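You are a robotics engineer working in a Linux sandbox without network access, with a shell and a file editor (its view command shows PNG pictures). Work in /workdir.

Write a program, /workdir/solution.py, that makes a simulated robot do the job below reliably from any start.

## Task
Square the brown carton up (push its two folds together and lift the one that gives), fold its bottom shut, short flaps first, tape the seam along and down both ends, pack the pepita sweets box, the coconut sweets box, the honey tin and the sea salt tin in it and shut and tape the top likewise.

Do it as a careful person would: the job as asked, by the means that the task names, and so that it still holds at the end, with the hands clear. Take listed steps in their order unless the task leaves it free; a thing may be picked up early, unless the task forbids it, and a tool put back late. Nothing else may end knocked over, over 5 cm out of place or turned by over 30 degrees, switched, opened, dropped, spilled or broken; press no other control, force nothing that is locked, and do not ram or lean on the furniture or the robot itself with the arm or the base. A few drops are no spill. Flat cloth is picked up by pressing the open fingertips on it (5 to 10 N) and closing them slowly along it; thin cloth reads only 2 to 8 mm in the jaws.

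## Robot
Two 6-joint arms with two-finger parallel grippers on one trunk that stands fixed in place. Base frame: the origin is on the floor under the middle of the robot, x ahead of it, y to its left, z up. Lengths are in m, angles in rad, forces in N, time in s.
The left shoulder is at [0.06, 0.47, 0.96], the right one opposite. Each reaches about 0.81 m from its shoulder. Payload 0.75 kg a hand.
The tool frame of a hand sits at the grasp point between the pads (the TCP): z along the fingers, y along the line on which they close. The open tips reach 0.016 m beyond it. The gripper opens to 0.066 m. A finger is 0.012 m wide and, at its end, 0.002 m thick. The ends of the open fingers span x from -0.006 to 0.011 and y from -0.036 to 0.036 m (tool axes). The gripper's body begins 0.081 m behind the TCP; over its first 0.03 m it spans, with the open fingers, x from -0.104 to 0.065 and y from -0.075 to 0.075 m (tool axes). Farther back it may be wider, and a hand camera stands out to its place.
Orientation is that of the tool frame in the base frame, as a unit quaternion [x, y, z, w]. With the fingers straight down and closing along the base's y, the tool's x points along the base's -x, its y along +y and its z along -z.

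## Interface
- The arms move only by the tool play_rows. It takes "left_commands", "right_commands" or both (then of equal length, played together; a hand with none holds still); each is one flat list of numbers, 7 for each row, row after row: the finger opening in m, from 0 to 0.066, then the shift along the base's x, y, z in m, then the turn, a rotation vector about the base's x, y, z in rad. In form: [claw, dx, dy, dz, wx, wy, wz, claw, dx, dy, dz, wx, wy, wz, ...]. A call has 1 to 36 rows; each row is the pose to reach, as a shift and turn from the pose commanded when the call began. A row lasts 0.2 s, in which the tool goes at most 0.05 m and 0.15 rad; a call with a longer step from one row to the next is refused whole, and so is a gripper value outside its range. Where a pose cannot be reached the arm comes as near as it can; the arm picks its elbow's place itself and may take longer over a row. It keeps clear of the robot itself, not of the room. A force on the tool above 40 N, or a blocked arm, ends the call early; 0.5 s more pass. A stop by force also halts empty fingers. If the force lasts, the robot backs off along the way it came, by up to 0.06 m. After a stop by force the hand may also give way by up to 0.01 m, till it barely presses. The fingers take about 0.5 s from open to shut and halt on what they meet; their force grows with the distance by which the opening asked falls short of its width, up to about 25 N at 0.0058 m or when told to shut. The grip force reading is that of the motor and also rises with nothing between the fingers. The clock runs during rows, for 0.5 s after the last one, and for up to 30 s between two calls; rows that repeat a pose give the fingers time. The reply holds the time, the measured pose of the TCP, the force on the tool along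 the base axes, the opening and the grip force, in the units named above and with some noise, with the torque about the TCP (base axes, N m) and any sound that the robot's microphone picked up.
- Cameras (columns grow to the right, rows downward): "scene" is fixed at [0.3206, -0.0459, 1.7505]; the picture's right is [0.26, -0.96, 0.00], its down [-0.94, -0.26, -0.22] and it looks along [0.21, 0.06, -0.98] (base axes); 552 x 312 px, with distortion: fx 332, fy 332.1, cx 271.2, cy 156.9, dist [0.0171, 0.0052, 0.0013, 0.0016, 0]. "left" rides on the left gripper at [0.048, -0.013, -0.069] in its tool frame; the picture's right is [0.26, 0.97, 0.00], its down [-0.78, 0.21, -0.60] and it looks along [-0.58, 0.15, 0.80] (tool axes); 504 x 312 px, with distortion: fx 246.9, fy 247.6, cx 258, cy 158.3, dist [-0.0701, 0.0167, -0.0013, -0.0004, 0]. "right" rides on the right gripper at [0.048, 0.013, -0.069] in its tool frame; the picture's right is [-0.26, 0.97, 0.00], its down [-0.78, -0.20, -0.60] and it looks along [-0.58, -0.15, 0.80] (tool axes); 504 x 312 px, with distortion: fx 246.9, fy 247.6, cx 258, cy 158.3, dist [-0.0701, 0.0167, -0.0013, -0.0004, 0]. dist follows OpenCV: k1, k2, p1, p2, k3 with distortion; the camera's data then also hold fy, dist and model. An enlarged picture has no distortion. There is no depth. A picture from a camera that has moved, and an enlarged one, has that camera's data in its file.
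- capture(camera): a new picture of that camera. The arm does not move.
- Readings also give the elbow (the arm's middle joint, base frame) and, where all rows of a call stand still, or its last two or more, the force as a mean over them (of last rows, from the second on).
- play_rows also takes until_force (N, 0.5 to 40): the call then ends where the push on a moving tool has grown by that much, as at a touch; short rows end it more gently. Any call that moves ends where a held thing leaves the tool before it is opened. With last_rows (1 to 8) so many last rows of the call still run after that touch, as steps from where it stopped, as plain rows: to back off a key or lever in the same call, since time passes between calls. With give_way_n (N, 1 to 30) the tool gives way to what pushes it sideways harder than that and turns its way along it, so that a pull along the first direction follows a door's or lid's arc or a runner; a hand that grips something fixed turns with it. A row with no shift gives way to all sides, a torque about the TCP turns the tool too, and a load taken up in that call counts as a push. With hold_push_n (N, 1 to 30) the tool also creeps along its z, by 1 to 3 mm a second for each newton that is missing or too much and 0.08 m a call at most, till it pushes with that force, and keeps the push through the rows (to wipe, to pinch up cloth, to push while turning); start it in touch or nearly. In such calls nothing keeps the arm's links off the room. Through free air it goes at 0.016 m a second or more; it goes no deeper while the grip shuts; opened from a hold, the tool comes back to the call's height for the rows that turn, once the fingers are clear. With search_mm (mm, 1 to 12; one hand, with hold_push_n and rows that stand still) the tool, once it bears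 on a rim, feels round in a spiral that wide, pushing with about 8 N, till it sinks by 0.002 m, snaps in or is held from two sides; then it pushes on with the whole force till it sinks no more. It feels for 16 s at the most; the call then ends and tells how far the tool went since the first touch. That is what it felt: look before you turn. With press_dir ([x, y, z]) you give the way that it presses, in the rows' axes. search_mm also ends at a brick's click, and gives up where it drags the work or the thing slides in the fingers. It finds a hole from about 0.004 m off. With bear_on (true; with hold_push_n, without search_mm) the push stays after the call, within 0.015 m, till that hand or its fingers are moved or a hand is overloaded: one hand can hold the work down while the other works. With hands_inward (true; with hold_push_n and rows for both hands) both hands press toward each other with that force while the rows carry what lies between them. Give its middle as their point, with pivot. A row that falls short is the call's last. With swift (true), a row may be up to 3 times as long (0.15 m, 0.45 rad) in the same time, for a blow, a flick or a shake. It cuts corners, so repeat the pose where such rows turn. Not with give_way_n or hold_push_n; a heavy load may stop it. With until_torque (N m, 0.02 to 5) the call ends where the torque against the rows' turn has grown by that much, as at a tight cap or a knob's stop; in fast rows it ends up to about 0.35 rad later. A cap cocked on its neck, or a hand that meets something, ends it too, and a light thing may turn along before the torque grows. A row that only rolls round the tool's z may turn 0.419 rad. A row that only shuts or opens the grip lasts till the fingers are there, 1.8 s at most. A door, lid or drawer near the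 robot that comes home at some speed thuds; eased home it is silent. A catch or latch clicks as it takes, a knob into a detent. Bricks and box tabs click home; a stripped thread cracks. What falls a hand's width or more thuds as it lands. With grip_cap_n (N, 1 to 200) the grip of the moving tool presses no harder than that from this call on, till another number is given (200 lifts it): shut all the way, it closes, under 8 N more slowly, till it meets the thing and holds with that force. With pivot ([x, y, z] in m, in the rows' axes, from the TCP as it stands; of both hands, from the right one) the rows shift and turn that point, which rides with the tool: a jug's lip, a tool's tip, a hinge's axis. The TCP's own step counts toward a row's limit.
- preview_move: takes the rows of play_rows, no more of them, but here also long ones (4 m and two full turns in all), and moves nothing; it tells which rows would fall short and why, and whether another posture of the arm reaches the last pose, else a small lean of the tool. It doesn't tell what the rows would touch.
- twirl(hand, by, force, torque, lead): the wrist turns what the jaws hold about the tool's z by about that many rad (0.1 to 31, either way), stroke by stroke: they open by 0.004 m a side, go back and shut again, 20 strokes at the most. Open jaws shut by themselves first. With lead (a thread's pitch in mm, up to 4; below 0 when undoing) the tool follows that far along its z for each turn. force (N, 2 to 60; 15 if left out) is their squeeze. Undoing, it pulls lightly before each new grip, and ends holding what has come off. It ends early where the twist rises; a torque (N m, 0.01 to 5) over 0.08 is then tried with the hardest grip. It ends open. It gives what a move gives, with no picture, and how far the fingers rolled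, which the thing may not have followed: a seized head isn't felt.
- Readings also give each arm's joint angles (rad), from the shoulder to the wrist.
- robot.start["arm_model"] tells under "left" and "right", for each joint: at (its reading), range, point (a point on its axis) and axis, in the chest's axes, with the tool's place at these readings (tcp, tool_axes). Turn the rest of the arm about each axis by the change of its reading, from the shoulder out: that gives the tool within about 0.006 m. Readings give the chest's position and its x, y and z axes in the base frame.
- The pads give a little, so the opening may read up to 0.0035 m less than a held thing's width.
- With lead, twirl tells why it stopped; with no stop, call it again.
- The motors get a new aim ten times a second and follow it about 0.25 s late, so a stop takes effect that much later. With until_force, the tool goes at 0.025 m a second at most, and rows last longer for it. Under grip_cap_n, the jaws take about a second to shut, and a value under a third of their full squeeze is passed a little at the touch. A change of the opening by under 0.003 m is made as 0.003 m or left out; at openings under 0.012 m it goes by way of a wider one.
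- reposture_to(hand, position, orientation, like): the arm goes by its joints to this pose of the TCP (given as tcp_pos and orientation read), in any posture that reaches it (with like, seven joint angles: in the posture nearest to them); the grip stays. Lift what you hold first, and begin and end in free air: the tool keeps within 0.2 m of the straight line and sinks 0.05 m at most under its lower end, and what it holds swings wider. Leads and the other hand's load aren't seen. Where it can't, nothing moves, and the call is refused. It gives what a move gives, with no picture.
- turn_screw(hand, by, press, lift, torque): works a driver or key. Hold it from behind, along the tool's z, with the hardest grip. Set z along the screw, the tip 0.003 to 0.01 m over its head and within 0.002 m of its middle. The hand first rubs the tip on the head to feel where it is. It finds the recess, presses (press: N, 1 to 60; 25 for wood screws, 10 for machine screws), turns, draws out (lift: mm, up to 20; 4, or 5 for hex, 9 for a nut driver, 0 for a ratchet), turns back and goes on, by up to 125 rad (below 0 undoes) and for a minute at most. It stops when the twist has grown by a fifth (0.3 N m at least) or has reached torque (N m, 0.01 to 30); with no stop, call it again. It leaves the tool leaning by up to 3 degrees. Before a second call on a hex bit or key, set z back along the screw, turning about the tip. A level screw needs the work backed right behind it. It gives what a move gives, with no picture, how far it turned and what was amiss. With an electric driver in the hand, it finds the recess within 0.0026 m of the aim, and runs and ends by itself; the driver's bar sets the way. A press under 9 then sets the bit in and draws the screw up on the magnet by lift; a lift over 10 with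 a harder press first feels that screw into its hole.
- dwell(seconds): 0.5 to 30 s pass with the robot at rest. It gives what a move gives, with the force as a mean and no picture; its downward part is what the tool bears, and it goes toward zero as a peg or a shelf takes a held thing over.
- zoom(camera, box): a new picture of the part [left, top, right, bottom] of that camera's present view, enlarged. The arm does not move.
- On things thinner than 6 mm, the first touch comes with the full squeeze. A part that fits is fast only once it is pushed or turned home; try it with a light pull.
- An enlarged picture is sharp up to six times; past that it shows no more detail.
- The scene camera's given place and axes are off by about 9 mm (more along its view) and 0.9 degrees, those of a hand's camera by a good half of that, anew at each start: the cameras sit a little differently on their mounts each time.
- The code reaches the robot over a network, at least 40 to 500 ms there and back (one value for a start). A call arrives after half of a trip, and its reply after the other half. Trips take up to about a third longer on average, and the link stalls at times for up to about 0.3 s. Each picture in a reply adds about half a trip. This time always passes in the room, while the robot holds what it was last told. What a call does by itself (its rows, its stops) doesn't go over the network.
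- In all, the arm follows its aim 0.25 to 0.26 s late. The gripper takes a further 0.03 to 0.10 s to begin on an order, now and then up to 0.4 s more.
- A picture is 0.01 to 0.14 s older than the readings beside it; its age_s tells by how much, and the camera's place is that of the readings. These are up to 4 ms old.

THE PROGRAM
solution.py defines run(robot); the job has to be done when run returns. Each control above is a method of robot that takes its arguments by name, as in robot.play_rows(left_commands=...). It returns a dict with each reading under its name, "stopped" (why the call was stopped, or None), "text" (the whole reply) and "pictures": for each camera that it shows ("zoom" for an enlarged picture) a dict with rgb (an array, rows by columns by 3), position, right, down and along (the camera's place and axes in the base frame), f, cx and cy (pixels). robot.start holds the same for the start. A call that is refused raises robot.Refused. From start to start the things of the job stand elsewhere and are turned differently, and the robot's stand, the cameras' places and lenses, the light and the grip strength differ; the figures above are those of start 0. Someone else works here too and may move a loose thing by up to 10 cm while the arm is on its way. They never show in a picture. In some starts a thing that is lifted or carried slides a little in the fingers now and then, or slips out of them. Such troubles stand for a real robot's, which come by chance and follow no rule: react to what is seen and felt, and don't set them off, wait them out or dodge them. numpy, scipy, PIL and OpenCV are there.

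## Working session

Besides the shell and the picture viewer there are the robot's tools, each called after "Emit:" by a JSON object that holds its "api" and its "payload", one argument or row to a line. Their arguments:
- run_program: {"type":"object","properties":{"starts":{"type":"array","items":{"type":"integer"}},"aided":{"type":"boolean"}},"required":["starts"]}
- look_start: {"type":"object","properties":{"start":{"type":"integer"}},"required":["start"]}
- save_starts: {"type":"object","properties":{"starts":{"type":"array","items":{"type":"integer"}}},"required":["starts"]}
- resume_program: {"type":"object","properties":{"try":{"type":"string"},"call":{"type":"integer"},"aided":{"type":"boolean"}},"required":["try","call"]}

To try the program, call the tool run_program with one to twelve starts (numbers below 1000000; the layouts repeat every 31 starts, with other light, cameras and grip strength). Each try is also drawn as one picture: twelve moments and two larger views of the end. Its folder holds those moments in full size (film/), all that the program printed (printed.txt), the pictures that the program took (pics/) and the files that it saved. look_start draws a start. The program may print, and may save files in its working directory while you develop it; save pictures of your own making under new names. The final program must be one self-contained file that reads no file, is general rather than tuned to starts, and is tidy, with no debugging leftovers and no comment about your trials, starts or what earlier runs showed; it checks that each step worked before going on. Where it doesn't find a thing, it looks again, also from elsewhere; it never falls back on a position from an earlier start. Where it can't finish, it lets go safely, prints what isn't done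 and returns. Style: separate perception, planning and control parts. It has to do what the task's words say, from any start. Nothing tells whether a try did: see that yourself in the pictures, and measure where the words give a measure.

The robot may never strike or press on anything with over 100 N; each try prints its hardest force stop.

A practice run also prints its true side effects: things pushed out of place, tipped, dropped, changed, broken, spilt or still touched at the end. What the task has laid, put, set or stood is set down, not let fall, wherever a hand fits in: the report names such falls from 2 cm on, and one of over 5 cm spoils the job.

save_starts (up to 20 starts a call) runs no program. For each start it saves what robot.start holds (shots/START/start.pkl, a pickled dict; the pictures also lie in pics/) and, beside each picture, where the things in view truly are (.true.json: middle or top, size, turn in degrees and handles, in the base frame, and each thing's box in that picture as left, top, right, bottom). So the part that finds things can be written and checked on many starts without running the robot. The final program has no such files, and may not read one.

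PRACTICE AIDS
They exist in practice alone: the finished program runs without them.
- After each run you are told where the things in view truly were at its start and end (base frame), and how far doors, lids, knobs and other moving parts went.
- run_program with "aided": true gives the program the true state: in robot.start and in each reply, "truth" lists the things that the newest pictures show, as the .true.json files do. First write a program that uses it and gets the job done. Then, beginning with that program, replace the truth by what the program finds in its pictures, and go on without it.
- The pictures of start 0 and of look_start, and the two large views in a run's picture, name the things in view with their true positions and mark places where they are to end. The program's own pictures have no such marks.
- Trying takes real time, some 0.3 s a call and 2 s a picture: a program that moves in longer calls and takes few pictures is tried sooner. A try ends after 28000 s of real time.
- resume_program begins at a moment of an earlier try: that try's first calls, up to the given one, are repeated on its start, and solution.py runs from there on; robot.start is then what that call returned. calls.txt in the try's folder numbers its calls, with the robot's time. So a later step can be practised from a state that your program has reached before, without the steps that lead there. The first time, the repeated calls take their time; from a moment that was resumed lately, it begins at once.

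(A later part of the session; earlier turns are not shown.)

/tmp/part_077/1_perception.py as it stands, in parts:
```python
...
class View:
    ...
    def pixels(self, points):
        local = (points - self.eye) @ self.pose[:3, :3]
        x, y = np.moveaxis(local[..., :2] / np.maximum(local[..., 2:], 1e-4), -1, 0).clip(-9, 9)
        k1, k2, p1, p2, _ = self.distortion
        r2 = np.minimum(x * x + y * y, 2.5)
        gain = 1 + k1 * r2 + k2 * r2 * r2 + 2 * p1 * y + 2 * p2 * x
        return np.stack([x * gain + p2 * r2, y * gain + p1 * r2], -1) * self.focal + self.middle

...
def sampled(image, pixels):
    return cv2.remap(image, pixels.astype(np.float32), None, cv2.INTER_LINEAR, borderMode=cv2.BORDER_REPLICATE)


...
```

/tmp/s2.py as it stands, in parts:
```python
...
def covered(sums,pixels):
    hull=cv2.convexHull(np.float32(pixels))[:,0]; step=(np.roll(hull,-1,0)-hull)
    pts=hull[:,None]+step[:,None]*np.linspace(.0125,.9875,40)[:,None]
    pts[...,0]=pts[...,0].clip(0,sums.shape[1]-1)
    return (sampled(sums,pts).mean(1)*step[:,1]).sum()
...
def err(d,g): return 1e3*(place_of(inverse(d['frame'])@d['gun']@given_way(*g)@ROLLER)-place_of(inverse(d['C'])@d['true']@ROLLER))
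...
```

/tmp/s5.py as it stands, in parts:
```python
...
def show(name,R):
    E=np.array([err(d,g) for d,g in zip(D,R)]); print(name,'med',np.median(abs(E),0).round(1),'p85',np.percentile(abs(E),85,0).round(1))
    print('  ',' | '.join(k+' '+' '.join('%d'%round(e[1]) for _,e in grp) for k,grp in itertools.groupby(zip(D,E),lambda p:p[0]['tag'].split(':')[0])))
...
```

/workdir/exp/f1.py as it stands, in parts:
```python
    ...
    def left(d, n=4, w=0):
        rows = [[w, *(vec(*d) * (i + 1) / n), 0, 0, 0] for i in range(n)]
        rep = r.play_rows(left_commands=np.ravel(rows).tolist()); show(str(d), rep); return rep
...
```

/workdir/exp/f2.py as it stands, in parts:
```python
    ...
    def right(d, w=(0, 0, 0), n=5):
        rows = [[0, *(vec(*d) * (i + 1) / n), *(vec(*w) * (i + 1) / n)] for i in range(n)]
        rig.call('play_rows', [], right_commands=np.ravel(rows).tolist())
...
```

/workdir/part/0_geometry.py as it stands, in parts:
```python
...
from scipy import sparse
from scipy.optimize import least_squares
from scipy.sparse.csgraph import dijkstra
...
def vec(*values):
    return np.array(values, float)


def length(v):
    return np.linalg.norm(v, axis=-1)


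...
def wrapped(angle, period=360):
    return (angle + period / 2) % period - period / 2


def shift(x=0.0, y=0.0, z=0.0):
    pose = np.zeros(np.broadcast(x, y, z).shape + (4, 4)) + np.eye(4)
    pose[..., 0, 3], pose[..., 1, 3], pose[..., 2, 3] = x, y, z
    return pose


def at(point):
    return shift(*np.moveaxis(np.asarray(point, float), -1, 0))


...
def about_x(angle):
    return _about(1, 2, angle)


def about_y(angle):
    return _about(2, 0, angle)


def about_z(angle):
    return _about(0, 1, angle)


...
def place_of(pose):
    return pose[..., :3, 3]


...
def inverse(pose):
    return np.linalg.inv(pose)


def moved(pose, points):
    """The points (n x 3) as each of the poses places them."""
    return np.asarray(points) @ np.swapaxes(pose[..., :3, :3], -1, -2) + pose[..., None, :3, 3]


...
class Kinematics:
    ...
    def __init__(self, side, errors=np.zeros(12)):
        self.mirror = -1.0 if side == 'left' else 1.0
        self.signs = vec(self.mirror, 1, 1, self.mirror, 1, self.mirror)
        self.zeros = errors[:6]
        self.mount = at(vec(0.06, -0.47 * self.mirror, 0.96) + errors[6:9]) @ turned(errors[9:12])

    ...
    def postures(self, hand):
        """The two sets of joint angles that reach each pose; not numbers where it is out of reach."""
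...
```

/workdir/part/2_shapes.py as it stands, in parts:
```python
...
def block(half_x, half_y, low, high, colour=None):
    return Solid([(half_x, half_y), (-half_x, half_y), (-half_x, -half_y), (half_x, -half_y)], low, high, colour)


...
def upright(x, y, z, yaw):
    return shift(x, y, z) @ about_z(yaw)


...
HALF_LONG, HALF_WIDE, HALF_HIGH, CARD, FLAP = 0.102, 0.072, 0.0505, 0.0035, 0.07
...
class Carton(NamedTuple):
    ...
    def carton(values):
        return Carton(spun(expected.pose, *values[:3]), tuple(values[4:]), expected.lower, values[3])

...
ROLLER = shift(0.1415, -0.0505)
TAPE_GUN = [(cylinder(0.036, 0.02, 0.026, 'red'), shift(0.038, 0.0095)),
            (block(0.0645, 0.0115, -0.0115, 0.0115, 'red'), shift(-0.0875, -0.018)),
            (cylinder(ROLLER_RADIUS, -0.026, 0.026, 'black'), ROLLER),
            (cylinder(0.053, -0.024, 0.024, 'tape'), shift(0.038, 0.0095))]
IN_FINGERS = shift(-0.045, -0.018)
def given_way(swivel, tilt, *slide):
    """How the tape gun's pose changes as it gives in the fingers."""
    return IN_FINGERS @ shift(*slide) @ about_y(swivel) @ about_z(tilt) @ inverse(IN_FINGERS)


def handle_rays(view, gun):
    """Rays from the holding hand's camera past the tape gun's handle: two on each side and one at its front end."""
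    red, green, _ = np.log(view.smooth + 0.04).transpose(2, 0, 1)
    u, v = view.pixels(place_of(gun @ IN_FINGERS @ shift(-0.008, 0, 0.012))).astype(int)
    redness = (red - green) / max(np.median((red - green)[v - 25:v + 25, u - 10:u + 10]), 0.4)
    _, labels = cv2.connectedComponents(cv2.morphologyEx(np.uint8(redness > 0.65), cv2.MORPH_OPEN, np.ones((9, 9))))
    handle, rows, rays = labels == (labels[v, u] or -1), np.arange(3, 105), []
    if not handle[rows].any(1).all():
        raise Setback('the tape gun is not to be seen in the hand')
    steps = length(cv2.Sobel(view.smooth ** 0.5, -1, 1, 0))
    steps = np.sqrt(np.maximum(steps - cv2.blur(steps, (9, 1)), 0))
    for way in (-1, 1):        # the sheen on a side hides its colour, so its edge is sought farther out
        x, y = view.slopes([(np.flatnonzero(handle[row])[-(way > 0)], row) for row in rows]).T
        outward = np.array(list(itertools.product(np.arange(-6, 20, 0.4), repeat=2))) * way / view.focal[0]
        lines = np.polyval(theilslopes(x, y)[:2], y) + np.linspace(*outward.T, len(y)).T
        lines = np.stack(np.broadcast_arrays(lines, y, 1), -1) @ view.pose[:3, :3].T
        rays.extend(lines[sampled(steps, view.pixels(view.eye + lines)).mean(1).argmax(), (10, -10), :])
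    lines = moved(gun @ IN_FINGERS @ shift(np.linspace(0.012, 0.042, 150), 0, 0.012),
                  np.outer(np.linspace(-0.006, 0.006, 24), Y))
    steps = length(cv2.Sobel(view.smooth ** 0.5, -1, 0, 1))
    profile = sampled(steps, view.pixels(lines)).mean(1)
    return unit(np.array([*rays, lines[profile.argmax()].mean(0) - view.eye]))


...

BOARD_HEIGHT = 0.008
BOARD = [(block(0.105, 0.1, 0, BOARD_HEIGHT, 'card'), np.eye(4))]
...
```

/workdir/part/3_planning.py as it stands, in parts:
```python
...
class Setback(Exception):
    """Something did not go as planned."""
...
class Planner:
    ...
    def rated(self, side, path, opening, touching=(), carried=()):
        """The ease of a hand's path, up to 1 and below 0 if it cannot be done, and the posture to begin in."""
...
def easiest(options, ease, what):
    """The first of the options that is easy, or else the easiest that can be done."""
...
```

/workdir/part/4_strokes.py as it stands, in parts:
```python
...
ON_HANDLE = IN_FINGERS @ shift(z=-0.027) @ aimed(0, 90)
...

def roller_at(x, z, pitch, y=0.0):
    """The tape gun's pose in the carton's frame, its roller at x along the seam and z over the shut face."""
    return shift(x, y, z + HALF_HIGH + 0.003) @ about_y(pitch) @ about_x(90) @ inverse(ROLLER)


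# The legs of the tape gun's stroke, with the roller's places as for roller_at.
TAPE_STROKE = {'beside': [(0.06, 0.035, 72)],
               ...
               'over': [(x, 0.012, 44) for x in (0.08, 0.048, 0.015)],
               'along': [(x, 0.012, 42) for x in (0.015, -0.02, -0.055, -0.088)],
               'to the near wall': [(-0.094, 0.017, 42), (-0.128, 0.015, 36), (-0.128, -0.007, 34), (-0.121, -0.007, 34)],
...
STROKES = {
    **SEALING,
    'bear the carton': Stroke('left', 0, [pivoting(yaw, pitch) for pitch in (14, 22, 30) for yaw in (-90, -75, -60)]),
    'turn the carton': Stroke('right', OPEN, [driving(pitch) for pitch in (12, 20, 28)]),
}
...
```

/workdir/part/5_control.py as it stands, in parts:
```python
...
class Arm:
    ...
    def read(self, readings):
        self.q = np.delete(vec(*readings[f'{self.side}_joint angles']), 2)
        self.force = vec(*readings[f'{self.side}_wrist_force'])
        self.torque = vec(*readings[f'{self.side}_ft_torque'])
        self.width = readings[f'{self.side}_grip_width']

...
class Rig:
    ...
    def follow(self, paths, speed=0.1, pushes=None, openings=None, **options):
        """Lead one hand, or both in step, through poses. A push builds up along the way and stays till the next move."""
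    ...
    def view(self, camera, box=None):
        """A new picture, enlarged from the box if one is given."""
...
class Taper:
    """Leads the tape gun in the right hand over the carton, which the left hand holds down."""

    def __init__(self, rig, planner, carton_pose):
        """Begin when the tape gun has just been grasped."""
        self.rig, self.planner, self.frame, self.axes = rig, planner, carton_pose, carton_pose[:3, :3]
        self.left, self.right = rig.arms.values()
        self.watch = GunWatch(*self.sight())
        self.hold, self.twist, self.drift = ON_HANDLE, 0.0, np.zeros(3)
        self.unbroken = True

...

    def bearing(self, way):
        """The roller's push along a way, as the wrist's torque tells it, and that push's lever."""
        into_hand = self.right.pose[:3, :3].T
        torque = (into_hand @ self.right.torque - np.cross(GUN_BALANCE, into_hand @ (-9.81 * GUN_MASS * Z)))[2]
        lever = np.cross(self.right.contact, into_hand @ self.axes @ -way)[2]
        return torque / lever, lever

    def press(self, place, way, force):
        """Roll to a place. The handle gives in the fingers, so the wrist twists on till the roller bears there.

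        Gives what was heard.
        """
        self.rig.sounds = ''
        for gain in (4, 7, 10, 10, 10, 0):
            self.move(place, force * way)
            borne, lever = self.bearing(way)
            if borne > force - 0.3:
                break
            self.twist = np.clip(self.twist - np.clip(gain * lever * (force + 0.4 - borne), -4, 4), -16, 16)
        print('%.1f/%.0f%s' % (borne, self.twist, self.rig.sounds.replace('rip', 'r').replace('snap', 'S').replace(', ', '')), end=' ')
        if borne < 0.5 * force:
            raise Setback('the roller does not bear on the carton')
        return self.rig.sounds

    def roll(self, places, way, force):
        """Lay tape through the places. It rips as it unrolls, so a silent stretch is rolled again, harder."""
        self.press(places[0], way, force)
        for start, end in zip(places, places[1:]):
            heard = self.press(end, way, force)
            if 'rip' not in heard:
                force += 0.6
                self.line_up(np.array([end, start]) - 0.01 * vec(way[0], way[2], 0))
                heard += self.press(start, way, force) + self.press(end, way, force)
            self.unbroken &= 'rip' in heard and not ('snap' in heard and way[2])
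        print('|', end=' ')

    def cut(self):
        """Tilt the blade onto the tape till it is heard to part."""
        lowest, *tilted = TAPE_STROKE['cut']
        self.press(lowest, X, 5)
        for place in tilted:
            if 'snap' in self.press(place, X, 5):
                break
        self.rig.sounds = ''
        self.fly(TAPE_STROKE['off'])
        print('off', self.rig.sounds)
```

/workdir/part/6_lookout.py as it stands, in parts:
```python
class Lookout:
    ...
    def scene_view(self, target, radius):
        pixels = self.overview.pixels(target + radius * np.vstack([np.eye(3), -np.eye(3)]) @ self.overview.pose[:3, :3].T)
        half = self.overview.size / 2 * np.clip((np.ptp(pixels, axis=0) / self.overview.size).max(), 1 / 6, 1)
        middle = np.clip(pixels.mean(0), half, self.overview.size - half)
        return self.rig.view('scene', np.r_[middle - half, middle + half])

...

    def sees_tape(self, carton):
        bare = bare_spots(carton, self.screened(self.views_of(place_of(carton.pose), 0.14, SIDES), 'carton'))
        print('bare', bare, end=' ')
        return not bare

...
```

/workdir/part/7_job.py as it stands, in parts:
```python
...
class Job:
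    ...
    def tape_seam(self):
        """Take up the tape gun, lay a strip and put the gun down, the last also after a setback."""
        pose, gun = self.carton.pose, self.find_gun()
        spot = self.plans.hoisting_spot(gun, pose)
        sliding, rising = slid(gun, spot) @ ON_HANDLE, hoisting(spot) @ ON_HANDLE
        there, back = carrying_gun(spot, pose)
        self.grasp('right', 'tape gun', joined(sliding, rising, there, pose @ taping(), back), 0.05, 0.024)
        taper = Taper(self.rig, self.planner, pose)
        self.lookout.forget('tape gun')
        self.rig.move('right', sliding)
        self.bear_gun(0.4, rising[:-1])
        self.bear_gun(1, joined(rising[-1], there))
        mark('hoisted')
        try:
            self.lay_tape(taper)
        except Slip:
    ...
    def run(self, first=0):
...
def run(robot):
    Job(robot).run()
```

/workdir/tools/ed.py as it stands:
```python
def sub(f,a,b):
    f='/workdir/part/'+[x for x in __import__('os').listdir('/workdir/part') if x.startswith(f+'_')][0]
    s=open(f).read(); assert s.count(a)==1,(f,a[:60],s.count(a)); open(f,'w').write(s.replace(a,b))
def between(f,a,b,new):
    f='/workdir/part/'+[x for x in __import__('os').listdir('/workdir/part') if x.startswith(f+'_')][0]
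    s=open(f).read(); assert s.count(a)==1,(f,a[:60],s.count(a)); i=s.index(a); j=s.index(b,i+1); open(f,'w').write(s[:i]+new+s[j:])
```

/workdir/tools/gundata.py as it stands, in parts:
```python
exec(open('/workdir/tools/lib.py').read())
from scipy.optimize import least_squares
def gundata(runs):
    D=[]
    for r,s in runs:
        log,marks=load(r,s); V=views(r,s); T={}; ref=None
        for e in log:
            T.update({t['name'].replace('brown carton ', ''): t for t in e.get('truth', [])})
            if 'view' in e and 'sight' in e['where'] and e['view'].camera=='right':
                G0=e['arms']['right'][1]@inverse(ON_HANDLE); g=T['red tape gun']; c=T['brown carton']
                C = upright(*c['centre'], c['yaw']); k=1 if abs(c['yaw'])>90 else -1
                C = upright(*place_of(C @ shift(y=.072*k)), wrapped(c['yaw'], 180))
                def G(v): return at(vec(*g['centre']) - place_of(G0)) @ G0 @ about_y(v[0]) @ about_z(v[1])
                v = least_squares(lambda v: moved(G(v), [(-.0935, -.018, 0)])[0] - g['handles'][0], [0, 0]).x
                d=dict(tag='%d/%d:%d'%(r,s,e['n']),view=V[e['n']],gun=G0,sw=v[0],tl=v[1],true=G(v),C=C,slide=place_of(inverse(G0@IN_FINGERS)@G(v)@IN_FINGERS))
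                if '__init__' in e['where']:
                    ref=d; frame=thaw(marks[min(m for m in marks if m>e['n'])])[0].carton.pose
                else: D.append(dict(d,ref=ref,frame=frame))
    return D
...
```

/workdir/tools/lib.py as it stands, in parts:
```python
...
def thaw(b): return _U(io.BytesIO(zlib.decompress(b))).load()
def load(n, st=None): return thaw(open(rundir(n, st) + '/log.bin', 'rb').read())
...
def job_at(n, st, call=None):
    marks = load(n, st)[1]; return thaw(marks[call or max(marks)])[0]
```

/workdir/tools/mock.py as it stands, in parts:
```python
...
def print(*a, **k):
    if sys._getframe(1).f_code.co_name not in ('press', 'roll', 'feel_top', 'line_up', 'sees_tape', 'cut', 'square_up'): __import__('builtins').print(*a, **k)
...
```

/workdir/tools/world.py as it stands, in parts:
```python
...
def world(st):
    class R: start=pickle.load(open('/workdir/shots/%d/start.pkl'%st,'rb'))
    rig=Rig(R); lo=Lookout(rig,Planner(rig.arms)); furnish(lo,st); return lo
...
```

```bash
cd /workdir; cp -r part /tmp/part_078; cat > /tmp/e.py <<'E'
exec(open('/workdir/tools/ed.py').read())
sub('2',"(block(0.0645, 0.0115, -0.0115, 0.0115, 'red'), shift(-0.0875, -0.018))","(block(0.063, 0.0105, -0.016, 0.016, 'red'), shift(-0.086, -0.018))")
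between('2','def handle_rays','BOARD_HEIGHT = ','''def covered(row_sums, pixels):
    """The sum of an image over the pixels' convex hull, from the image's running sums along its rows."""
    hull = cv2.convexHull(pixels.astype(np.float32))
    sides = np.roll(hull, -1, 0) - hull
    return sampled(row_sums, hull + sides * np.linspace(0.0125, 0.9875, 40)[:, None]).mean(1) @ sides[:, 0, 1]


def gun_give(view, gun):
    """The numbers for given_way that put the held tape gun's handle and roll on their colours in the picture."""
    red, tape, hand = map(view.colour, ('red', 'tape', 'black'))
    scores = red - 0.5 + 0.35 * hand * (1 - red), 0.2 * (tape - 0.5 + 0.5 * np.maximum(hand, red) * (1 - tape))
    pixel_area = (1000 * length(place_of(gun) - view.eye) / view.focal[0]) ** 2
    row_sums = np.cumsum(np.float32(pixel_area) * np.array(scores), 2)
    row_sums[:, [0, -1]] = 0
    handle, roll = (moved(pose, solid.corners) for solid, pose in TAPE_GUN[1::2])
    handle[:, 0] = np.minimum(handle[:, 0], IN_FINGERS[0, 3] - 0.01)
    spread = vec(12, 2.5, 0.004, 0.002, 0.002)

    def misfit(scaled):
        pose = gun @ given_way(*scaled * spread)
        return 8 * scaled @ scaled - sum(covered(sums, view.pixels(moved(pose, corners)))
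                                         for sums, corners in zip(row_sums, (handle, roll)))

    start = min((vec(swivel, tilt, 0, 0, 0) / spread for swivel in range(-14, 35, 2) for tilt in (0, -4, -8)), key=misfit)
    best = minimize(misfit, start, method='Nelder-Mead', options={
        'initial_simplex': np.vstack([start, start + np.diag([0.15, 0.7, 0.7, 0.7, 0.7])]), 'xatol': 0.02, 'fatol': 0.3})
    return best.x * spread if best.fun < -100 else None


''')
sub('0','import least_squares','import least_squares, minimize')
E
python3 /tmp/e.py; grep -n "import" part/0_geometry.py; grep -n "theilslopes" part/*.py; cat > /tmp/s6.py <<'E'
import sys; sys.argv.append('lib'); exec(open('/tmp/s5.py').read())
R=[gun_give(d['view'],d['gun']) for d in D]; print([d['tag'] for d,g in zip(D,R) if g is None]); show('new',[np.zeros(5) if g is None else g for g in R])
print(np.percentile([err(d,g) for d,g in zip(D,R) if g is not None],[10,50,90],0).round(1))
print(np.percentile([err(d,[g[0],0,0,0,0]) for d,g in zip(D,R) if g is not None],[10,50,90],0).round(1))
print(np.percentile([g*[1,1,1e3,1e3,1e3] for g in R if g is not None],[10,50,90],0).round(1))
E
python3 /tmp/s6.py; python3 tools/guntrace.py 78/18 716 742 | cut -c1-120
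```

```text
8:import contextlib
9:import itertools
10:import math
11:from typing import NamedTuple
13:import cv2
14:import numpy as np
15:from scipy import sparse
16:from scipy.optimize import least_squares, minimize
17:from scipy.sparse.csgraph import dijkstra
18:from scipy.spatial.transform import Rotation
19:from scipy.stats import theilslopes
part/0_geometry.py:19:from scipy.stats import theilslopes
['74/9:422']
new med [3.5 2.8 3.5] p85 [8.4 5.5 5.9]
   75/7 1 -5 1 -3 0 -5 3 -2 7 | 75/12 -1 -3 -4 -1 -1 1 -1 0 | 75/3 -2 -3 -5 -5 -1 | 75/18 2 -1 -3 2 -4 -1 4 -1 -3 2 4 1 1 -3 | 77/3 -1 -4 -2 -2 -2 -4 -2 -6 -4 -2 -4 -1 -1 | 74/9 3 2 1 2 -4 -2 4 4 1 3 6 4 8 10 9 5 10 19 18 17 32 5 -5
[[-6.6 -4.2 -1.4]
 [ 1.5 -0.6  3.4]
 [ 7.6  7.8  7.9]]
[[-8.6 -3.3 -2.6]
 [ 2.   0.7  2.4]
 [ 9.   9.9 13.4]]
[[-3.2 -3.2 -1.7 -1.7 -0.1]
 [ 1.4 -0.3  0.5 -0.3  1.3]
 [12.6  2.9  3.7  2.3  3.1]]
716 grasp roller [175 -622 -142] pitch -0 sw 0 tl 0 cart [0 0 0] 90 f[1 0 6] KT3
718 tape_sea roller [147 -550 -144] pitch 1 sw 1 tl -1 cart [0 0 0] 90 f[2 -1 -2] KT3
719 bear_gun roller [136 -568 -158] pitch 71 sw 1 tl -1 cart [0 0 0] 90 f[-2 2 0] KT3
720 bear_gun roller [ 18 -112 34] pitch 78 sw 13 tl -3 cart [0 0 0] 90 f[1 0 -6] KT3
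721 fly roller [47 39 33] pitch 75 sw 13 tl -2 cart [0 0 0] 90 f[-2 -1 -4] KT3
723 fly roller [71 -28 26] pitch 70 sw 12 tl -3 cart [0 0 0] 90 f[1 0 -6] KT3
724 fly roller [143 -27 33] pitch 53 sw 12 tl -2 cart [0 0 0] 90 f[0 0 -3] KT3
725 fly roller [139 -28 -27] pitch 66 sw 12 tl -3 cart [0 0 0] 90 f[-3 -1 -4] KT3
726 fly roller [135 -27 -62] pitch 78 sw 13 tl -3 cart [0 0 0] 90 f[-3 0 -4] KT3
727 fly roller [134 -24 -66] pitch 78 sw 14 tl -2 cart [0 0 0] 90 f[3 1 -5] KT3
729 fly roller [132 -28 -60] pitch 77 sw 14 tl -3 cart [0 0 0] 90 f[4 1 -6] KT3
730 press roller [113 -20 -62] pitch 78 sw 14 tl -2 cart [0 0 0] 90 f[3 0 -5]
731 press roller [111 -23 -61] pitch 80 sw 17 tl -1 cart [0 0 0] 90 f[4 1 -5]
732 press roller [112 -22 -63] pitch 81 sw 17 tl 1 cart [0 0 0] 90 f[7 0 -5]
733 press roller [110 -23 -61] pitch 82 sw 17 tl 2 cart [0 0 0] 90 f[2 -2 -6]
734 press roller [112 -21 -59] pitch 82 sw 17 tl 4 cart [0 0 0] 90 f[2 -2 -4]
735 press roller [111 -21 -59] pitch 82 sw 17 tl 5 cart [0 0 0] 90 f[2 -2 -4]
736 press roller [112 -21 -47] pitch 77 sw 17 tl 6 cart [0 0 0] 90 f[9 -1 -5]
737 press roller [110 -20 -46] pitch 78 sw 17 tl 6 cart [0 0 0] 90 f[6 -1 -6]
738 fly roller [138 16 -43] pitch 72 sw 28 tl -2 cart [0 0 0] 90 f[-2 -1 -5] KT3
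739 fly roller [139 11 -66] pitch 77 sw 27 tl -2 cart [0 0 0] 90 f[-4 -1 -5] KT3
741 fly roller [125 145 -53] pitch 78 sw 1 tl -1 cart [0 0 0] 90 f[-4 0 -3] KT3
742 press roller [88 165 -65] pitch 81 sw 1 tl -1 cart [0 0 0] 90 f[6 2 -7] KT3
```

```bash
cd /workdir; sed -i '/import theilslopes/d' part/0_geometry.py; cat > /tmp/r.py <<'E'
exec(open('/workdir/tools/lib.py').read())
rows=[]
for r,s in [(75,7),(75,12),(75,3),(75,18),(78,1),(78,3),(78,14),(78,18),(74,9)]:
    log,marks=load(r,s); T=dict(thaw(marks[min(marks)])[1]); last=None
    for e in log:
        T.update({t['name'].replace('brown carton ', ''): t for t in e.get('truth', [])})
        if 'view' in e or not ('>press>' in e['where']): last=None; continue
        G0=e['arms']['right'][1]@inverse(ON_HANDLE); g=T['red tape gun']; c=T['brown carton']
        C = upright(*c['centre'], c['yaw']); k=1 if abs(c['yaw'])>90 else -1
        C = upright(*place_of(C @ shift(y=.072*k)), wrapped(c['yaw'], 180))
        def G(v): return at(vec(*g['centre']) - place_of(G0)) @ G0 @ about_y(v[0]) @ about_z(v[1])
        v = least_squares(lambda v: moved(G(v), [(-.0935, -.018, 0)])[0] - g['handles'][0], [0, 0]).x
        R=inverse(C)@G(v)@ROLLER; p=place_of(R)-HALF_HIGH*Z
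        if last is not None and length((p-last)[[0,2]])>.009 and 'cut' not in e['where']:
            face='top' if p[2]>.008 and abs(p[0])<.1 else 'far' if p[0]>0 else 'near'
            rows.append((face,round(p[1]*1e3),round(np.degrees(R[2,2])),round(np.degrees(R[0,2])),'rip' in str(e.get('heard',''))))
        last=p
for f in ('far','top','near'):
    R=sorted(r for r in rows if r[0]==f)
    print(f,' '.join('%d%s%s'%(r[1],'+' if r[4] else 'o','(%d,%d)'%r[2:4] if max(abs(r[2]),abs(r[3]))>6 else '') for r in R if abs(r[1])<32))
E
python3 /tmp/r.py
```

```text
far -30o -21o -19o -12+ -11+ -10+ -10+ -9+ -8+ -8+ -7+ -5+ -5+ -5+ -5+ -5+ -4+ -4+ -4+ -3+ -3o -3+ -2+ -1+ -1+ 0+ 0+ 0+ 1+ 2+ 3o 3+ 3o 4+ 4+ 6+ 7+ 7+ 8+ 9+ 13+ 16+ 17+(-7,0)
top -31o -29o -28o -27o -26o -25o -24o -23o -21o -21o -20o -19o -19o -17o -17o -17o -16o -16o -16o -15+ -15o -15o -14o -14o -14o -12o -12o -12+ -11+ -10o -10+ -10+ -9+ -8+ -8+ -8+ -7+ -7+ -7+ -7+ -7+ -7+ -6+ -6+ -6+ -6+ -6+ -6+ -6+ -5+ -5+ -4+ -4+ -4+ -3+ -3+ -3+ -2+ -2+ -2+ -2+ -2+ -2+ -2+ -1+ -1+ -1+ -1+ -1+ 0+ 0+ 0+ 0+ 0+ 0+ 0+ 1+ 1+ 1+ 1+ 1+ 2+ 2+ 2+ 2+ 2+ 3+ 3+ 4+ 5+ 12o 15o 16+(-7,0) 16o 18o 18o 19o 19o 20+(-7,0) 21o(-7,4) 22+(-7,0) 22+(-7,0) 23o 26+ 28o(-8,7)
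near -29o -23o -22o -20o -18o -17o -16o -16o -16+ -16o -16o -15+ -14+ -12+ -11o -10+ -10+ -10o -9o -8o -8o -7+ -7+ -5+ -5+ 1+ 4+
```

```bash
cd /workdir; cat > tools/guny.py <<'E'
#!/usr/bin/env python3
"""guny RUN/START[:LO:HI]: true roller y in time order, (free) pressed"""
import subprocess,sys,re
for r in sys.argv[1:]:
    a=(r.split(':')+['200','2000'])[:3]
    out=subprocess.run(['python3','/workdir/tools/guntrace.py',*a],capture_output=True,text=True).stdout
    s='== '+r; prev=None
    for l in out.splitlines():
        m=re.match(r'(\d+) (\S*) ?roller \[(-?\d+) (-?\d+) (-?\d+)\] pitch \S+ sw (\S+)',l)
        if not m: continue
        if m[2]=='press':
            if prev[2]=='fly': s+=' |%s(%s,%s,%s s%s)'%('T' if int(m[5])>8 else 'F' if int(m[3])>0 else 'N',prev[3],prev[4],prev[5],prev[6])
            s+=' '+m[4]+'r'*('rip' in l)+'S'*('snap' in l)
        if m[2]=='grasp' and prev and prev[2]!='grasp' and s[-1]!='\n': s+='\n'
        prev=m
    print(s.strip())
E
python3 tools/guny.py 75/7 75/12 78/3:470:2000 78/18:300:640 78/14:500:800
```

```text
== 75/7
 |F(112,4,-54 s0) 6 6 3r 4r |T(79,4,26 s0) 3r 3 1r 1 4r 5 4 1 0r -1r -2r |N(-127,2,-6 s0) -3 -10r -10 -12 -12r -14 -11r -14S -16
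 |F(117,6,-52 s0) 14r 13 11rS 7r 9 8r |T(86,0,23 s2) -3r 0 -2r -2 -2r 2r 0 -2 -1 0r -1 0r -1r |N(-116,7,-2 s2) -9r -18 -17 -16 -16 |N(-134,6,-15 s-5) -1 0 4r 4 4 3r 5 4S 4
== 75/12
 |F(116,-4,-52 s-0) -3 0r 0 -5r -4 |T(75,-2,20 s1) -1r 2 -1r -1 1r 3 -1 0 -2r 1 1r 3r |N(-126,-1,-8 s1) -3r -5 -4 -5r -5 -7r -7S -7
 |F(120,2,-55 s0) -2r 0rS 0 -1r -1 |T(83,1,24 s1) 2r -1 2r 2 2r 1 1r -2 0r 0r 2r |N(-120,1,-6 s1) 0r 0 1r 0r -2rS -2
== 78/3:470:2000
 |F(119,-9,-49 s-0) -4 -5 -12r -11 -10r -10 |T(77,-10,24 s1) -12r -12 -12r -10 -10 -9r -7r -10r |N(-128,-11,-6 s0) -16 -16 -16 -18 -18 |N(-129,-11,-6 s-2) -16r -15 -16r -16 -16r -16 -18S -18
 |F(122,-7,-53 s3) 2rS 3 -1r 2 -2r |T(82,-6,21 s6) -10 -6r -8r -9 -10r -8 -6 -5 -6r -7r -7 -6r |N(-118,-6,-2 s5) -7r -10 -10r -6 -9 -11r -9S -12
== 78/18:300:640 |F(122,-18,-53 s-1) -10 -14 -12 -12 -12 -10r -10 -9r -9 |T(80,-8,22 s4) -9r -8 -8 -8r -8 -8r -6 -6 -7 -7 -7 -5r -6r -5r |N(-124,-8,-7 s4) -14 -14 -13 -14 -15 -14r -13 -15 -14 -14 -15S -15 -15
 |F(128,-16,-50 s-1) -8 -10 -10 -8 -10 -6 -4r -4 -4r -4 |T(82,0,23 s4) -5r -4 -3 -1 -6r -2 -1r -4 -3 -3 -4 -4r -4r -1r |N(-120,-3,3 s4) -3 -3r -3 -5 -16 -20 |N(-125,-4,-10 s1) -8 -7 -7r -5 -6r -6S -8
 |F(127,-14,-53 s-0) -7 -9 -9 -8 -7 -6 -4r -4 -3r -3 |T(82,-3,23 s5) -4r -3 -3r -5 -3 -2r -3 -5 -5 -7r -8 -3r -4 -2r -1
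== 78/14:500:800
 |F(116,-8,-53 s3) -3 -1r -5r -3 -3r -5 |T(76,-4,20 s6) -7r -4 -7r -8 -5 -2r -3 -8 -8 -11r -11 -10 -11 |T(-24,-7,28 s5) -10r -10 -8 -7r -9 -7r -7r -5 |N(-127,-7,-5 s5) -14 -14 -14 -15 -16 -17 -18 -17 |N(-128,-19,-12 s1) -19 -20 -18 -18 -19 -22S -22
 |F(118,-9,-53 s3) -6 -5r -7 -5r -4 -4 -5r -5 |T(78,-8,19 s5) -9r -9 -7r -7 -7 -4r -5 -7 -7 -6r -6r -5r -5r |N(-126,-9,-6 s5) -11 -10 -11r -11 -8 -9r -8r -7 -10S -9
```

```bash
cd /workdir; cat > /tmp/s6.py <<'E'
import sys; sys.argv.append('lib'); exec(open('/tmp/s5.py').read())
D=[d for d in D if d['tl']>-6 and d['tag']!='74/9:422']
R=[gun_give(d['view'],d['gun']) for d in D]
for name,f in dict(full=lambda g:g,swz=lambda g:g*[1,0,0,0,1]+[0,-1,0,-.002,0],half=lambda g:g*[1,.5,.5,.5,1]+[0,-.5,0,-.001,0],
   sx=lambda g:g*[1,0,0,0,1]+[0,-.5-.08*abs(g[0]),.0006*abs(g[0]),-.003,0],sx2=lambda g:g*[1,.4,.4,.4,1]+[0,-.5-.05*abs(g[0]),.0005*abs(g[0]),-.002,0]).items():
    E=np.array([err(d,f(g)) for d,g in zip(D,R)]); print(name,E.mean(0).round(1),E.std(0).round(1),abs(E).max(0).round())
E
python3 /tmp/s6.py; python3 tools/guntrace.py 78/18 632 644 | cut -c1-120;  python3 tools/guntrace.py 78/1 721 729 | cut -c1-120; cat tools/trace.py | cut -c1-200 | head -20
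```

```text
full [-0.1 -0.1  2.5] [5.  3.6 3.2] [15. 10. 13.]
swz [-6.  -0.1  0.3] [10.7  3.6  4.9] [50. 10. 11.]
half [-3.  -0.1  1.3] [6.8 3.6 3.4] [29. 10. 10.]
sx [-5.  -0.1 -2.1] [10.7  3.6  4.6] [49. 10. 11.]
sx2 [-3.5 -0.1 -1.1] [7.4 3.6 3.3] [34. 10.  8.]
632 lay_tape roller [6 -6 15] pitch 46 sw 3 tl 1 cart [0 0 0] 90 f[2 0 4]
633 press roller [5 -5 14] pitch 44 sw 3 tl 0 cart [0 0 0] 90 f[2 0 2]
634 press roller [5 -5 14] pitch 44 sw 3 tl 1 cart [0 0 0] 90 f[1 1 4]
635 press roller [-27 -7 14] pitch 44 sw 4 tl 1 cart [0 0 0] 90 f[2 0 2] rip
636 press roller [-27 -8 14] pitch 44 sw 3 tl 1 cart [0 0 0] 90 f[1 0 2]
637 press roller [-66 -3 13] pitch 45 sw 3 tl 0 cart [0 0 0] 90 f[2 1 2] rip
638 press roller [-67 -4 14] pitch 45 sw 3 tl 1 cart [0 0 0] 90 f[2 1 3]
639 press roller [-97 -2 15] pitch 44 sw 4 tl 1 cart [0 0 0] 90 f[1 1 3] rip
640 press roller [-100 -1 14] pitch 45 sw 4 tl 1 cart [0 0 0] 90 f[0 0 4]
641 press roller [-119 -9 -5] pitch 51 sw 3 tl -1 cart [0 0 0] 90 f[0 1 -4]
642 press roller [-131 -10 -21] pitch 56 sw 3 tl -2 cart [0 0 0] 90 f[0 0 -4]
643 press roller [-141 -11 -26] pitch 59 sw 3 tl -2 cart [0 0 0] 90 f[0 -1 -3]
644 press roller [-138 -10 -24] pitch 58 sw 3 tl -1 cart [0 0 0] 90 f[-2 -1 -4]
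721 press roller [83 3 14] pitch 44 sw 2 tl -1 cart [0 0 0] 90 f[0 0 4] rip
722 press roller [85 3 14] pitch 44 sw 2 tl 0 cart [0 0 0] 90 f[-2 0 3]
723 press roller [58 -2 14] pitch 44 sw 2 tl 0 cart [0 0 0] 90 f[3 2 2] rip
724 press roller [55 -4 15] pitch 44 sw 2 tl 0 cart [0 0 0] 90 f[3 1 3]
725 press roller [53 -2 14] pitch 45 sw 2 tl 0 cart [0 0 0] 90 f[2 1 2]
726 press roller [16 2 13] pitch 45 sw 2 tl 0 cart [0 0 0] 90 f[2 1 3] rip
727 lay_tape roller [16 1 14] pitch 45 sw 2 tl 1 cart [0 1 0] 90 f[5 0 4]
729 bear_gun roller [8 1 70] pitch 48 sw 2 tl -1 cart [0 1 0] 90 f[1 -1 -6] rip
#!/usr/bin/env python3
"""trace RUN[/START] LO HI : per call: carton shift since LO (mm, deg), flap angles, force + position error of the hands that moved"""
exec(open('/workdir/tools/lib.py').read())
log = load(*map(int, sys.argv[1].split('/')))[0]; lo, hi = map(int, sys.argv[2:4]); first = None; last = {}
for e in log:
    if not lo <= e['n'] <= hi or 'view' in e: continue
    T = {t['name'].replace('brown carton ', ''): t for t in e.get('truth', [])}; c = T.get('brown carton'); out = '%d' % e['n']
    if c:
        p = vec(*c['centre']) + .072 * about_z(c['yaw'])[:3, 1]; now = np.r_[p * 1e3, c['yaw']]; first = now if first is None else first
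        out += ' %s' % np.r_[(now - first)[:3], wrapped(now[3] - first[3])].round().astype(int)
    out += ' ' + ' '.join(''.join(w[0] for w in n.replace('back', 'K').split()).upper()[:2] + '%d' % round(t['now']) for n, t in sorted(T.items()) if 'now' in t and abs(t['now']) > 2.5 and ('flap' in 
    for s, (g, p, push, o) in e.get('arms', {}).items():
        if s in last and np.allclose(last[s][0], g) and np.allclose(last[s][1], push) and length(place_of(p - last[s][2])) < .002: continue
        last[s] = g, push, p; out += ' %s f%s e%s' % (s[0].upper(), np.round(e[s + '_wrist_force']).astype(int), (place_of(p - g) * 1e3).round().astype(int))
    print(' '.join((out + ' ' + str(e.get('heard', ''))).replace('[ ', '[').split()))
```

```bash
cd /workdir; cat > /tmp/e.py <<'E'
exec(open('/workdir/tools/ed.py').read())
between('5','    def __init__(self, rig, planner, carton_pose):','    def bearing(self','''    def __init__(self, lookout, carton_pose, aside):
        self.lookout, self.rig = lookout, lookout.rig
        self.frame, self.axes = carton_pose @ shift(y=aside), carton_pose[:3, :3]
        self.left, self.right = self.rig.arms.values()
        self.hold, self.twist, self.drift = inverse(ROLLER) @ ON_HANDLE, 0.0, np.zeros(3)
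        self.unbroken = True

    def move(self, place, push=0 * Z):
        """Bring the roller to a place. The next move makes up for how far from it the roller has ended."""
        goal = roller_at(*place) @ ROLLER
        self.rig.follow({'left': self.left.goal, 'right': self.frame @ at(self.drift) @ goal @ self.hold @ about_z(self.twist)},
                        0.05, {'left': self.axes @ vec(-0.4 * push[0], 0, -19 if place[1] < 0 else -16), 'right': self.axes @ push})
        hand = inverse(self.frame) @ self.right.pose
        miss = place_of(hand @ inverse(self.hold) - goal)
        if push.any():         # the roller stays on the card as the handle gives in the fingers
            arc = np.cross(hand[:3, 2], place_of(goal - hand))
            miss -= arc * (miss @ push) / (arc @ push)
        self.drift = np.clip(self.drift - 0.7 * miss, -0.012, 0.012) * (push == 0)
        if length(miss) > 0.03:
            raise Setback('the tape gun has caught on something')

    def fly(self, places):
        self.twist = 0.0
        for place in places:
            self.move(place)

    def line_up(self, places):
        """Fly through the places, and at the last allow for how the gun is seen to have given in the fingers."""
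        self.fly(places)
        for _ in range(3):
            give = self.lookout.gun_give()
            print('[sw%.1f %.0f %s]' % (*give[:2], np.round(give[2:] * 1e3).astype(int)), end=' ')
            before, self.hold = self.hold, inverse(given_way(*give) @ ROLLER) @ ON_HANDLE
            change = length(place_of(inverse(self.hold) - inverse(before)))
            # A swivelled gun is left leaning a little, for it swivels on if it is held quite upright.
            holds = about_y(np.linspace(np.clip(give[0], -2, 4), give[0], 5)) @ self.hold
            self.hold = easiest(holds, lambda hold: 5 * self.lookout.planner.rated(
                'right', self.frame @ roller_at(*places[-1]) @ ROLLER @ hold, 0.023, ['carton'])[0], 'lead the tape gun')
            self.fly(places[-1:])
            if change < 0.015:
                break

''')
between('5','        for gain in (4, 7, 10, 10, 10, 0):','    def cut(self','''        for gain in (4, 7, 10, 10, 10, 0):
            self.move(place, force * way)
            borne, lever = self.bearing(way)
            if borne > force - 0.3:
                break
            self.twist = np.clip(self.twist - np.clip(gain * lever * (force + 0.4 - borne), -4, 4), -16, 16)
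        print('%.1f/%.0f%s' % (borne, self.twist, self.rig.sounds.replace('rip', 'r').replace('snap', 'S').replace(', ', '')), end=' ')
        if borne < 0.5 * force:
            raise Setback('the roller does not bear on the carton')
        return self.rig.sounds

    def roll(self, places, way, force):
        """Lay tape through the places. It rips as it unrolls, so a silent stretch is rolled again, harder."""
        self.press(places[0], way, force)
        for start, end in zip(places, places[1:]):
            heard = self.press(end, way, force)
            for harder in (0.4, 0.8)[:1 + self.unbroken]:
                if 'rip' not in heard:
                    self.line_up(np.array([end, start]) - 0.012 * vec(way[0], way[2], 0))
                    heard += self.press(start, way, force + harder) + self.press(end, way, force + harder)
            self.unbroken &= 'rip' in heard and not ('snap' in heard and way[2])
        print('|', end=' ')

''')
sub('6','    def sees_tape(self','''    def gun_give(self):
        """How the tape gun has given in the right hand's fingers."""
        gun = self.rig.arms['right'].pose @ inverse(ON_HANDLE)
        give = gun_give(self.scene_view(place_of(gun @ shift(-0.03)), 0.125), gun)
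        if give is None:
            raise Setback('the tape gun is not to be seen in the hand')
        return give

    def sees_tape(self''')
sub('7',"Taper(self.rig, self.planner, pose)","Taper(self.lookout, pose, (0, 0.005, -0.005)[self.setbacks % 3])")
sub('4',"for x in (0.015, -0.02, -0.055, -0.088)","for x in (0.015, -0.02, -0.053, -0.085)")
between('4','def roller_at','# The legs','''def roller_at(x, z, pitch):
    """The tape gun's pose in the carton's frame, its roller at x along the seam and z over the shut face."""
    y = np.interp(x, (-0.11, -0.09), (0.004, 0))      # on the near wall the roller is forced to the right
    return shift(x, y, z + HALF_HIGH + 0.003) @ about_y(pitch) @ about_x(90) @ inverse(ROLLER)


''')
E
python3 /tmp/e.py; cat > /tmp/q.py <<'E'
exec(open('/workdir/tools/world.py').read())
log,marks=load(78,1)
for e in log:
    if e['n'] in (367,368,369,370,371,372,373,727): print(e['n'],e['name'],np.delete(e['left_joint angles'],2))
j=job_at(78,1,max(m for m in marks if m<727)); pl=j.planner
for name in ('hold the flaps','hold the carton'):
  for p in STROKES[name].paths:
    path=j.carton.pose@p; print(name,round(pl.rated('left',path,0,['carton'])[0],2),pl.arms['left'].kinematics.postures(path)[:,-1,3:].round(2).tolist())
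for r,s in [(75,7),(75,12),(78,1),(78,3),(78,14),(78,18)]:
    print(s,[(e['n'],e['where'].split('>')[-6].split(':')[0]) for e in load(r,s)[0] if e['name']=='reposture_to'])
E
python3 /tmp/q.py; grep -n "JOINT_LOW" part/0_geometry.py
```

```text
367 play_rows [ 0.915  0.663  1.443  1.648  0.332 -0.262]
368 play_rows [0.906 0.607 1.408 1.342 0.333 0.075]
369 play_rows [ 0.679  0.654  1.363  1.306  0.728 -0.119]
370 play_rows [ 0.679  0.66   1.354  1.286  0.726 -0.101]
371 play_rows [ 0.689  0.66   1.354  1.299  0.726 -0.108]
372 play_rows [ 0.684  0.66   1.367  1.3    0.724 -0.117]
373 play_rows [ 0.682  0.686  1.377  1.354  0.716 -0.178]
727 play_rows [ 1.093  0.578  1.492  1.758 -0.25  -0.042]
hold the flaps -0.32 [[2.04, 0.19, -0.56], [-1.1, -0.15, 2.58]]
hold the flaps -1.04 [[-2.52, 0.12, -2.16], [0.63, -0.08, 0.98]]
hold the flaps 0.25 [[-1.72, 0.3, -2.83], [1.42, -0.26, 0.31]]
hold the carton 1 [[1.53, 0.55, -0.29], [-1.62, -0.51, 2.85]]
hold the carton 0.28 [[1.95, 0.27, -0.52], [-1.19, -0.23, 2.62]]
hold the carton -0.75 [[-2.42, 0.16, -2.23], [0.72, -0.12, 0.91]]
7 [(2, 'attempt'), (4, 'attempt'), (163, 'fold_short'), (180, 'find_carton'), (186, 'fold_short'), (200, 'find_carton'), (249, 'find_carton'), (254, 'hold_far_flap'), (272, 'fold_long_flaps'), (407, 'attempt'), (410, 'attempt'), (425, 'find_carton'), (430, 'find_carton'), (716, 'fold_short'), (734, 'find_carton'), (740, 'fold_short'), (754, 'find_carton'), (783, 'hold_far_flap'), (805, 'fold_long_flaps')]
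12 [(2, 'attempt'), (4, 'attempt'), (167, 'fold_short'), (185, 'find_carton'), (191, 'fold_short'), (206, 'find_carton'), (236, 'find_carton'), (241, 'hold_far_flap'), (257, 'fold_long_flaps'), (289, 'hold_flaps'), (350, 'lay_tape'), (408, 'attempt'), (411, 'attempt'), (424, 'find_carton'), (429, 'find_carton'), (714, 'fold_short'), (731, 'find_carton'), (737, 'fold_short'), (753, 'find_carton'), (783, 'find_carton'), (788, 'hold_far_flap'), (810, 'fold_long_flaps')]
123:JOINT_LOW = vec(-3.054, -1.815, 0.35, -3.054, -1.833, -3.054)Traceback (most recent call last):
  File "/tmp/q.py", line 10, in <module>
    print(s,[(e['n'],e['where'].split('>')[-6].split(':')[0]) for e in load(r,s)[0] if e['name']=='reposture_to'])
                     ~~~~~~~~~~~~~~~~~~~~~^^^^
IndexError: list index out of range
```

```bash
cd /workdir; sed -n '/^JOINT_LOW/,$p' part/0_geometry.py | head -75
```

```text
JOINT_LOW = vec(-3.054, -1.815, 0.35, -3.054, -1.833, -3.054)
JOINT_HIGH = vec(3.054, 1.222, 2.9, 3.054, 2.199, 3.054)
JOINT_GIVE = vec(14, 2.6, 2.85, 12.4, 7.3, 10) * 1e-3      # rad per N m
JOINT_DRAG = vec(5, 10.3, 7, 3.2, 2.5, 5) * 1e-3           # rad by which friction holds a joint back
LINK_MASSES = ((1, 0.8, (0.042, 0, 0.21)), (2, 0.75, (0, 0, 0.18)), (6, 0.8, (-0.02, 0, -0.121)))


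class Kinematics:
    """One arm's geometry, with the errors of its mount and of its joints' zeros."""

    UPPER_ARM = shift(0.0595, 0, 0.3)
    FOREARM = shift(0, 0, 0.3)
    HAND = shift(0, 0, 0.1998) @ FINGERTIPS

    def __init__(self, side, errors=np.zeros(12)):
        self.mirror = -1.0 if side == 'left' else 1.0
        self.signs = vec(self.mirror, 1, 1, self.mirror, 1, self.mirror)
        self.zeros = errors[:6]
        self.mount = at(vec(0.06, -0.47 * self.mirror, 0.96) + errors[6:9]) @ turned(errors[9:12])

    def links(self, q):
        """The poses of the six joints and of the hand."""
        a = np.moveaxis(np.degrees((q + self.zeros) * self.signs), -1, 0)
        steps = (self.mount @ about_z(a[0]), about_y(a[1]), self.UPPER_ARM @ about_y(a[2]),
                 self.FOREARM @ about_z(a[3]), about_y(a[4]), about_z(a[5]), self.HAND)
        return list(itertools.accumulate(steps, np.matmul))

    def hand(self, q):
        return self.links(q)[6]

    def postures(self, hand):
        """The two sets of joint angles that reach each pose; not numbers where it is out of reach."""
        wrist = inverse(self.mount) @ hand @ inverse(self.HAND)
        x, y, z = np.moveaxis(place_of(wrist), -1, 0)
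        upper, fore, kink = math.hypot(0.0595, 0.3), 0.3, math.atan2(0.0595, 0.3)
        cos = (x * x + y * y + z * z - upper ** 2 - fore ** 2) / (2 * upper * fore)
        bend = np.arccos(np.where(np.abs(cos) <= 1, cos, np.nan))
        waist = np.arctan2(y, x)
        lean = np.arctan2(np.hypot(x, y), z) - np.arctan2(fore * np.sin(bend), upper + fore * cos)
        rest = about_y(-np.degrees(lean + bend)) @ about_z(-np.degrees(waist)) @ wrist
        both = [np.stack([waist, lean - kink, bend + kink,
                          np.arctan2(k * rest[..., 1, 2], k * rest[..., 0, 2]),
                          k * np.arccos(np.clip(rest[..., 2, 2], -1, 1)),
                          np.arctan2(k * rest[..., 2, 1], -k * rest[..., 2, 0])], -1) for k in (1, -1)]
        return np.array(both) * self.signs - self.zeros

    def torques(self, links, link, point, force):
        """What a force at a point of one link does to the joints."""
        joints = np.stack(links[:6], -3)
        axes = np.stack([joints[..., i, :3, k] for i, k in enumerate((2, 1, 1, 2, 1, 2))], -2)
        levers = moved(links[link], [point]) - place_of(joints)
        moments = np.cross(levers, np.asarray(force)[..., None, :])
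        return (moments * axes).sum(-1) * self.signs * (np.arange(6) <= link)

    def balls(self, q, opening, carried=()):
        """Centres and radii of balls that cover the arm, and what it carries, at each posture."""
        fingers = [(x, side * (opening / 2 + y), z, r) for side in (-1, 1) for x, y, z, r in (
            (0, 0.002, -0.006, 0.006), (-0.001, 0.005, -0.021, 0.010),
            (-0.002, 0.009, -0.043, 0.017), (-0.002, 0.01, -0.071, 0.025))]
        rail = [(-0.017, y, -0.101, 0.027) for y in (-0.055, -0.02, 0.02, 0.055)]
        body = [(-0.057, 0, -0.136, 0.03), (-0.092, 0, -0.131, 0.032), (0.046, 0.013 * self.mirror, -0.086, 0.02),
                (0, 0, -0.14, 0.04), (0, 0, -0.18, 0.04), (0, 0, -0.216, 0.042)]
        upper_arm = [(0, 0, z, 0.055) for z in (0.05, 0.13, 0.21, 0.29)]
        forearm = [(0, 0, 0, 0.06)] + [(0, 0, z, 0.042) for z in (0.07, 0.13, 0.19, 0.25)]
        links = self.links(q)
        groups = [(links[1], np.array(upper_arm)), (links[2], np.array(forearm)),
                  (links[6], np.array(fingers + rail + body + list(carried)))]
        return (np.concatenate([moved(pose, group[:, :3]) for pose, group in groups], -2),
                np.concatenate([group[:, 3] for _, group in groups]))
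```

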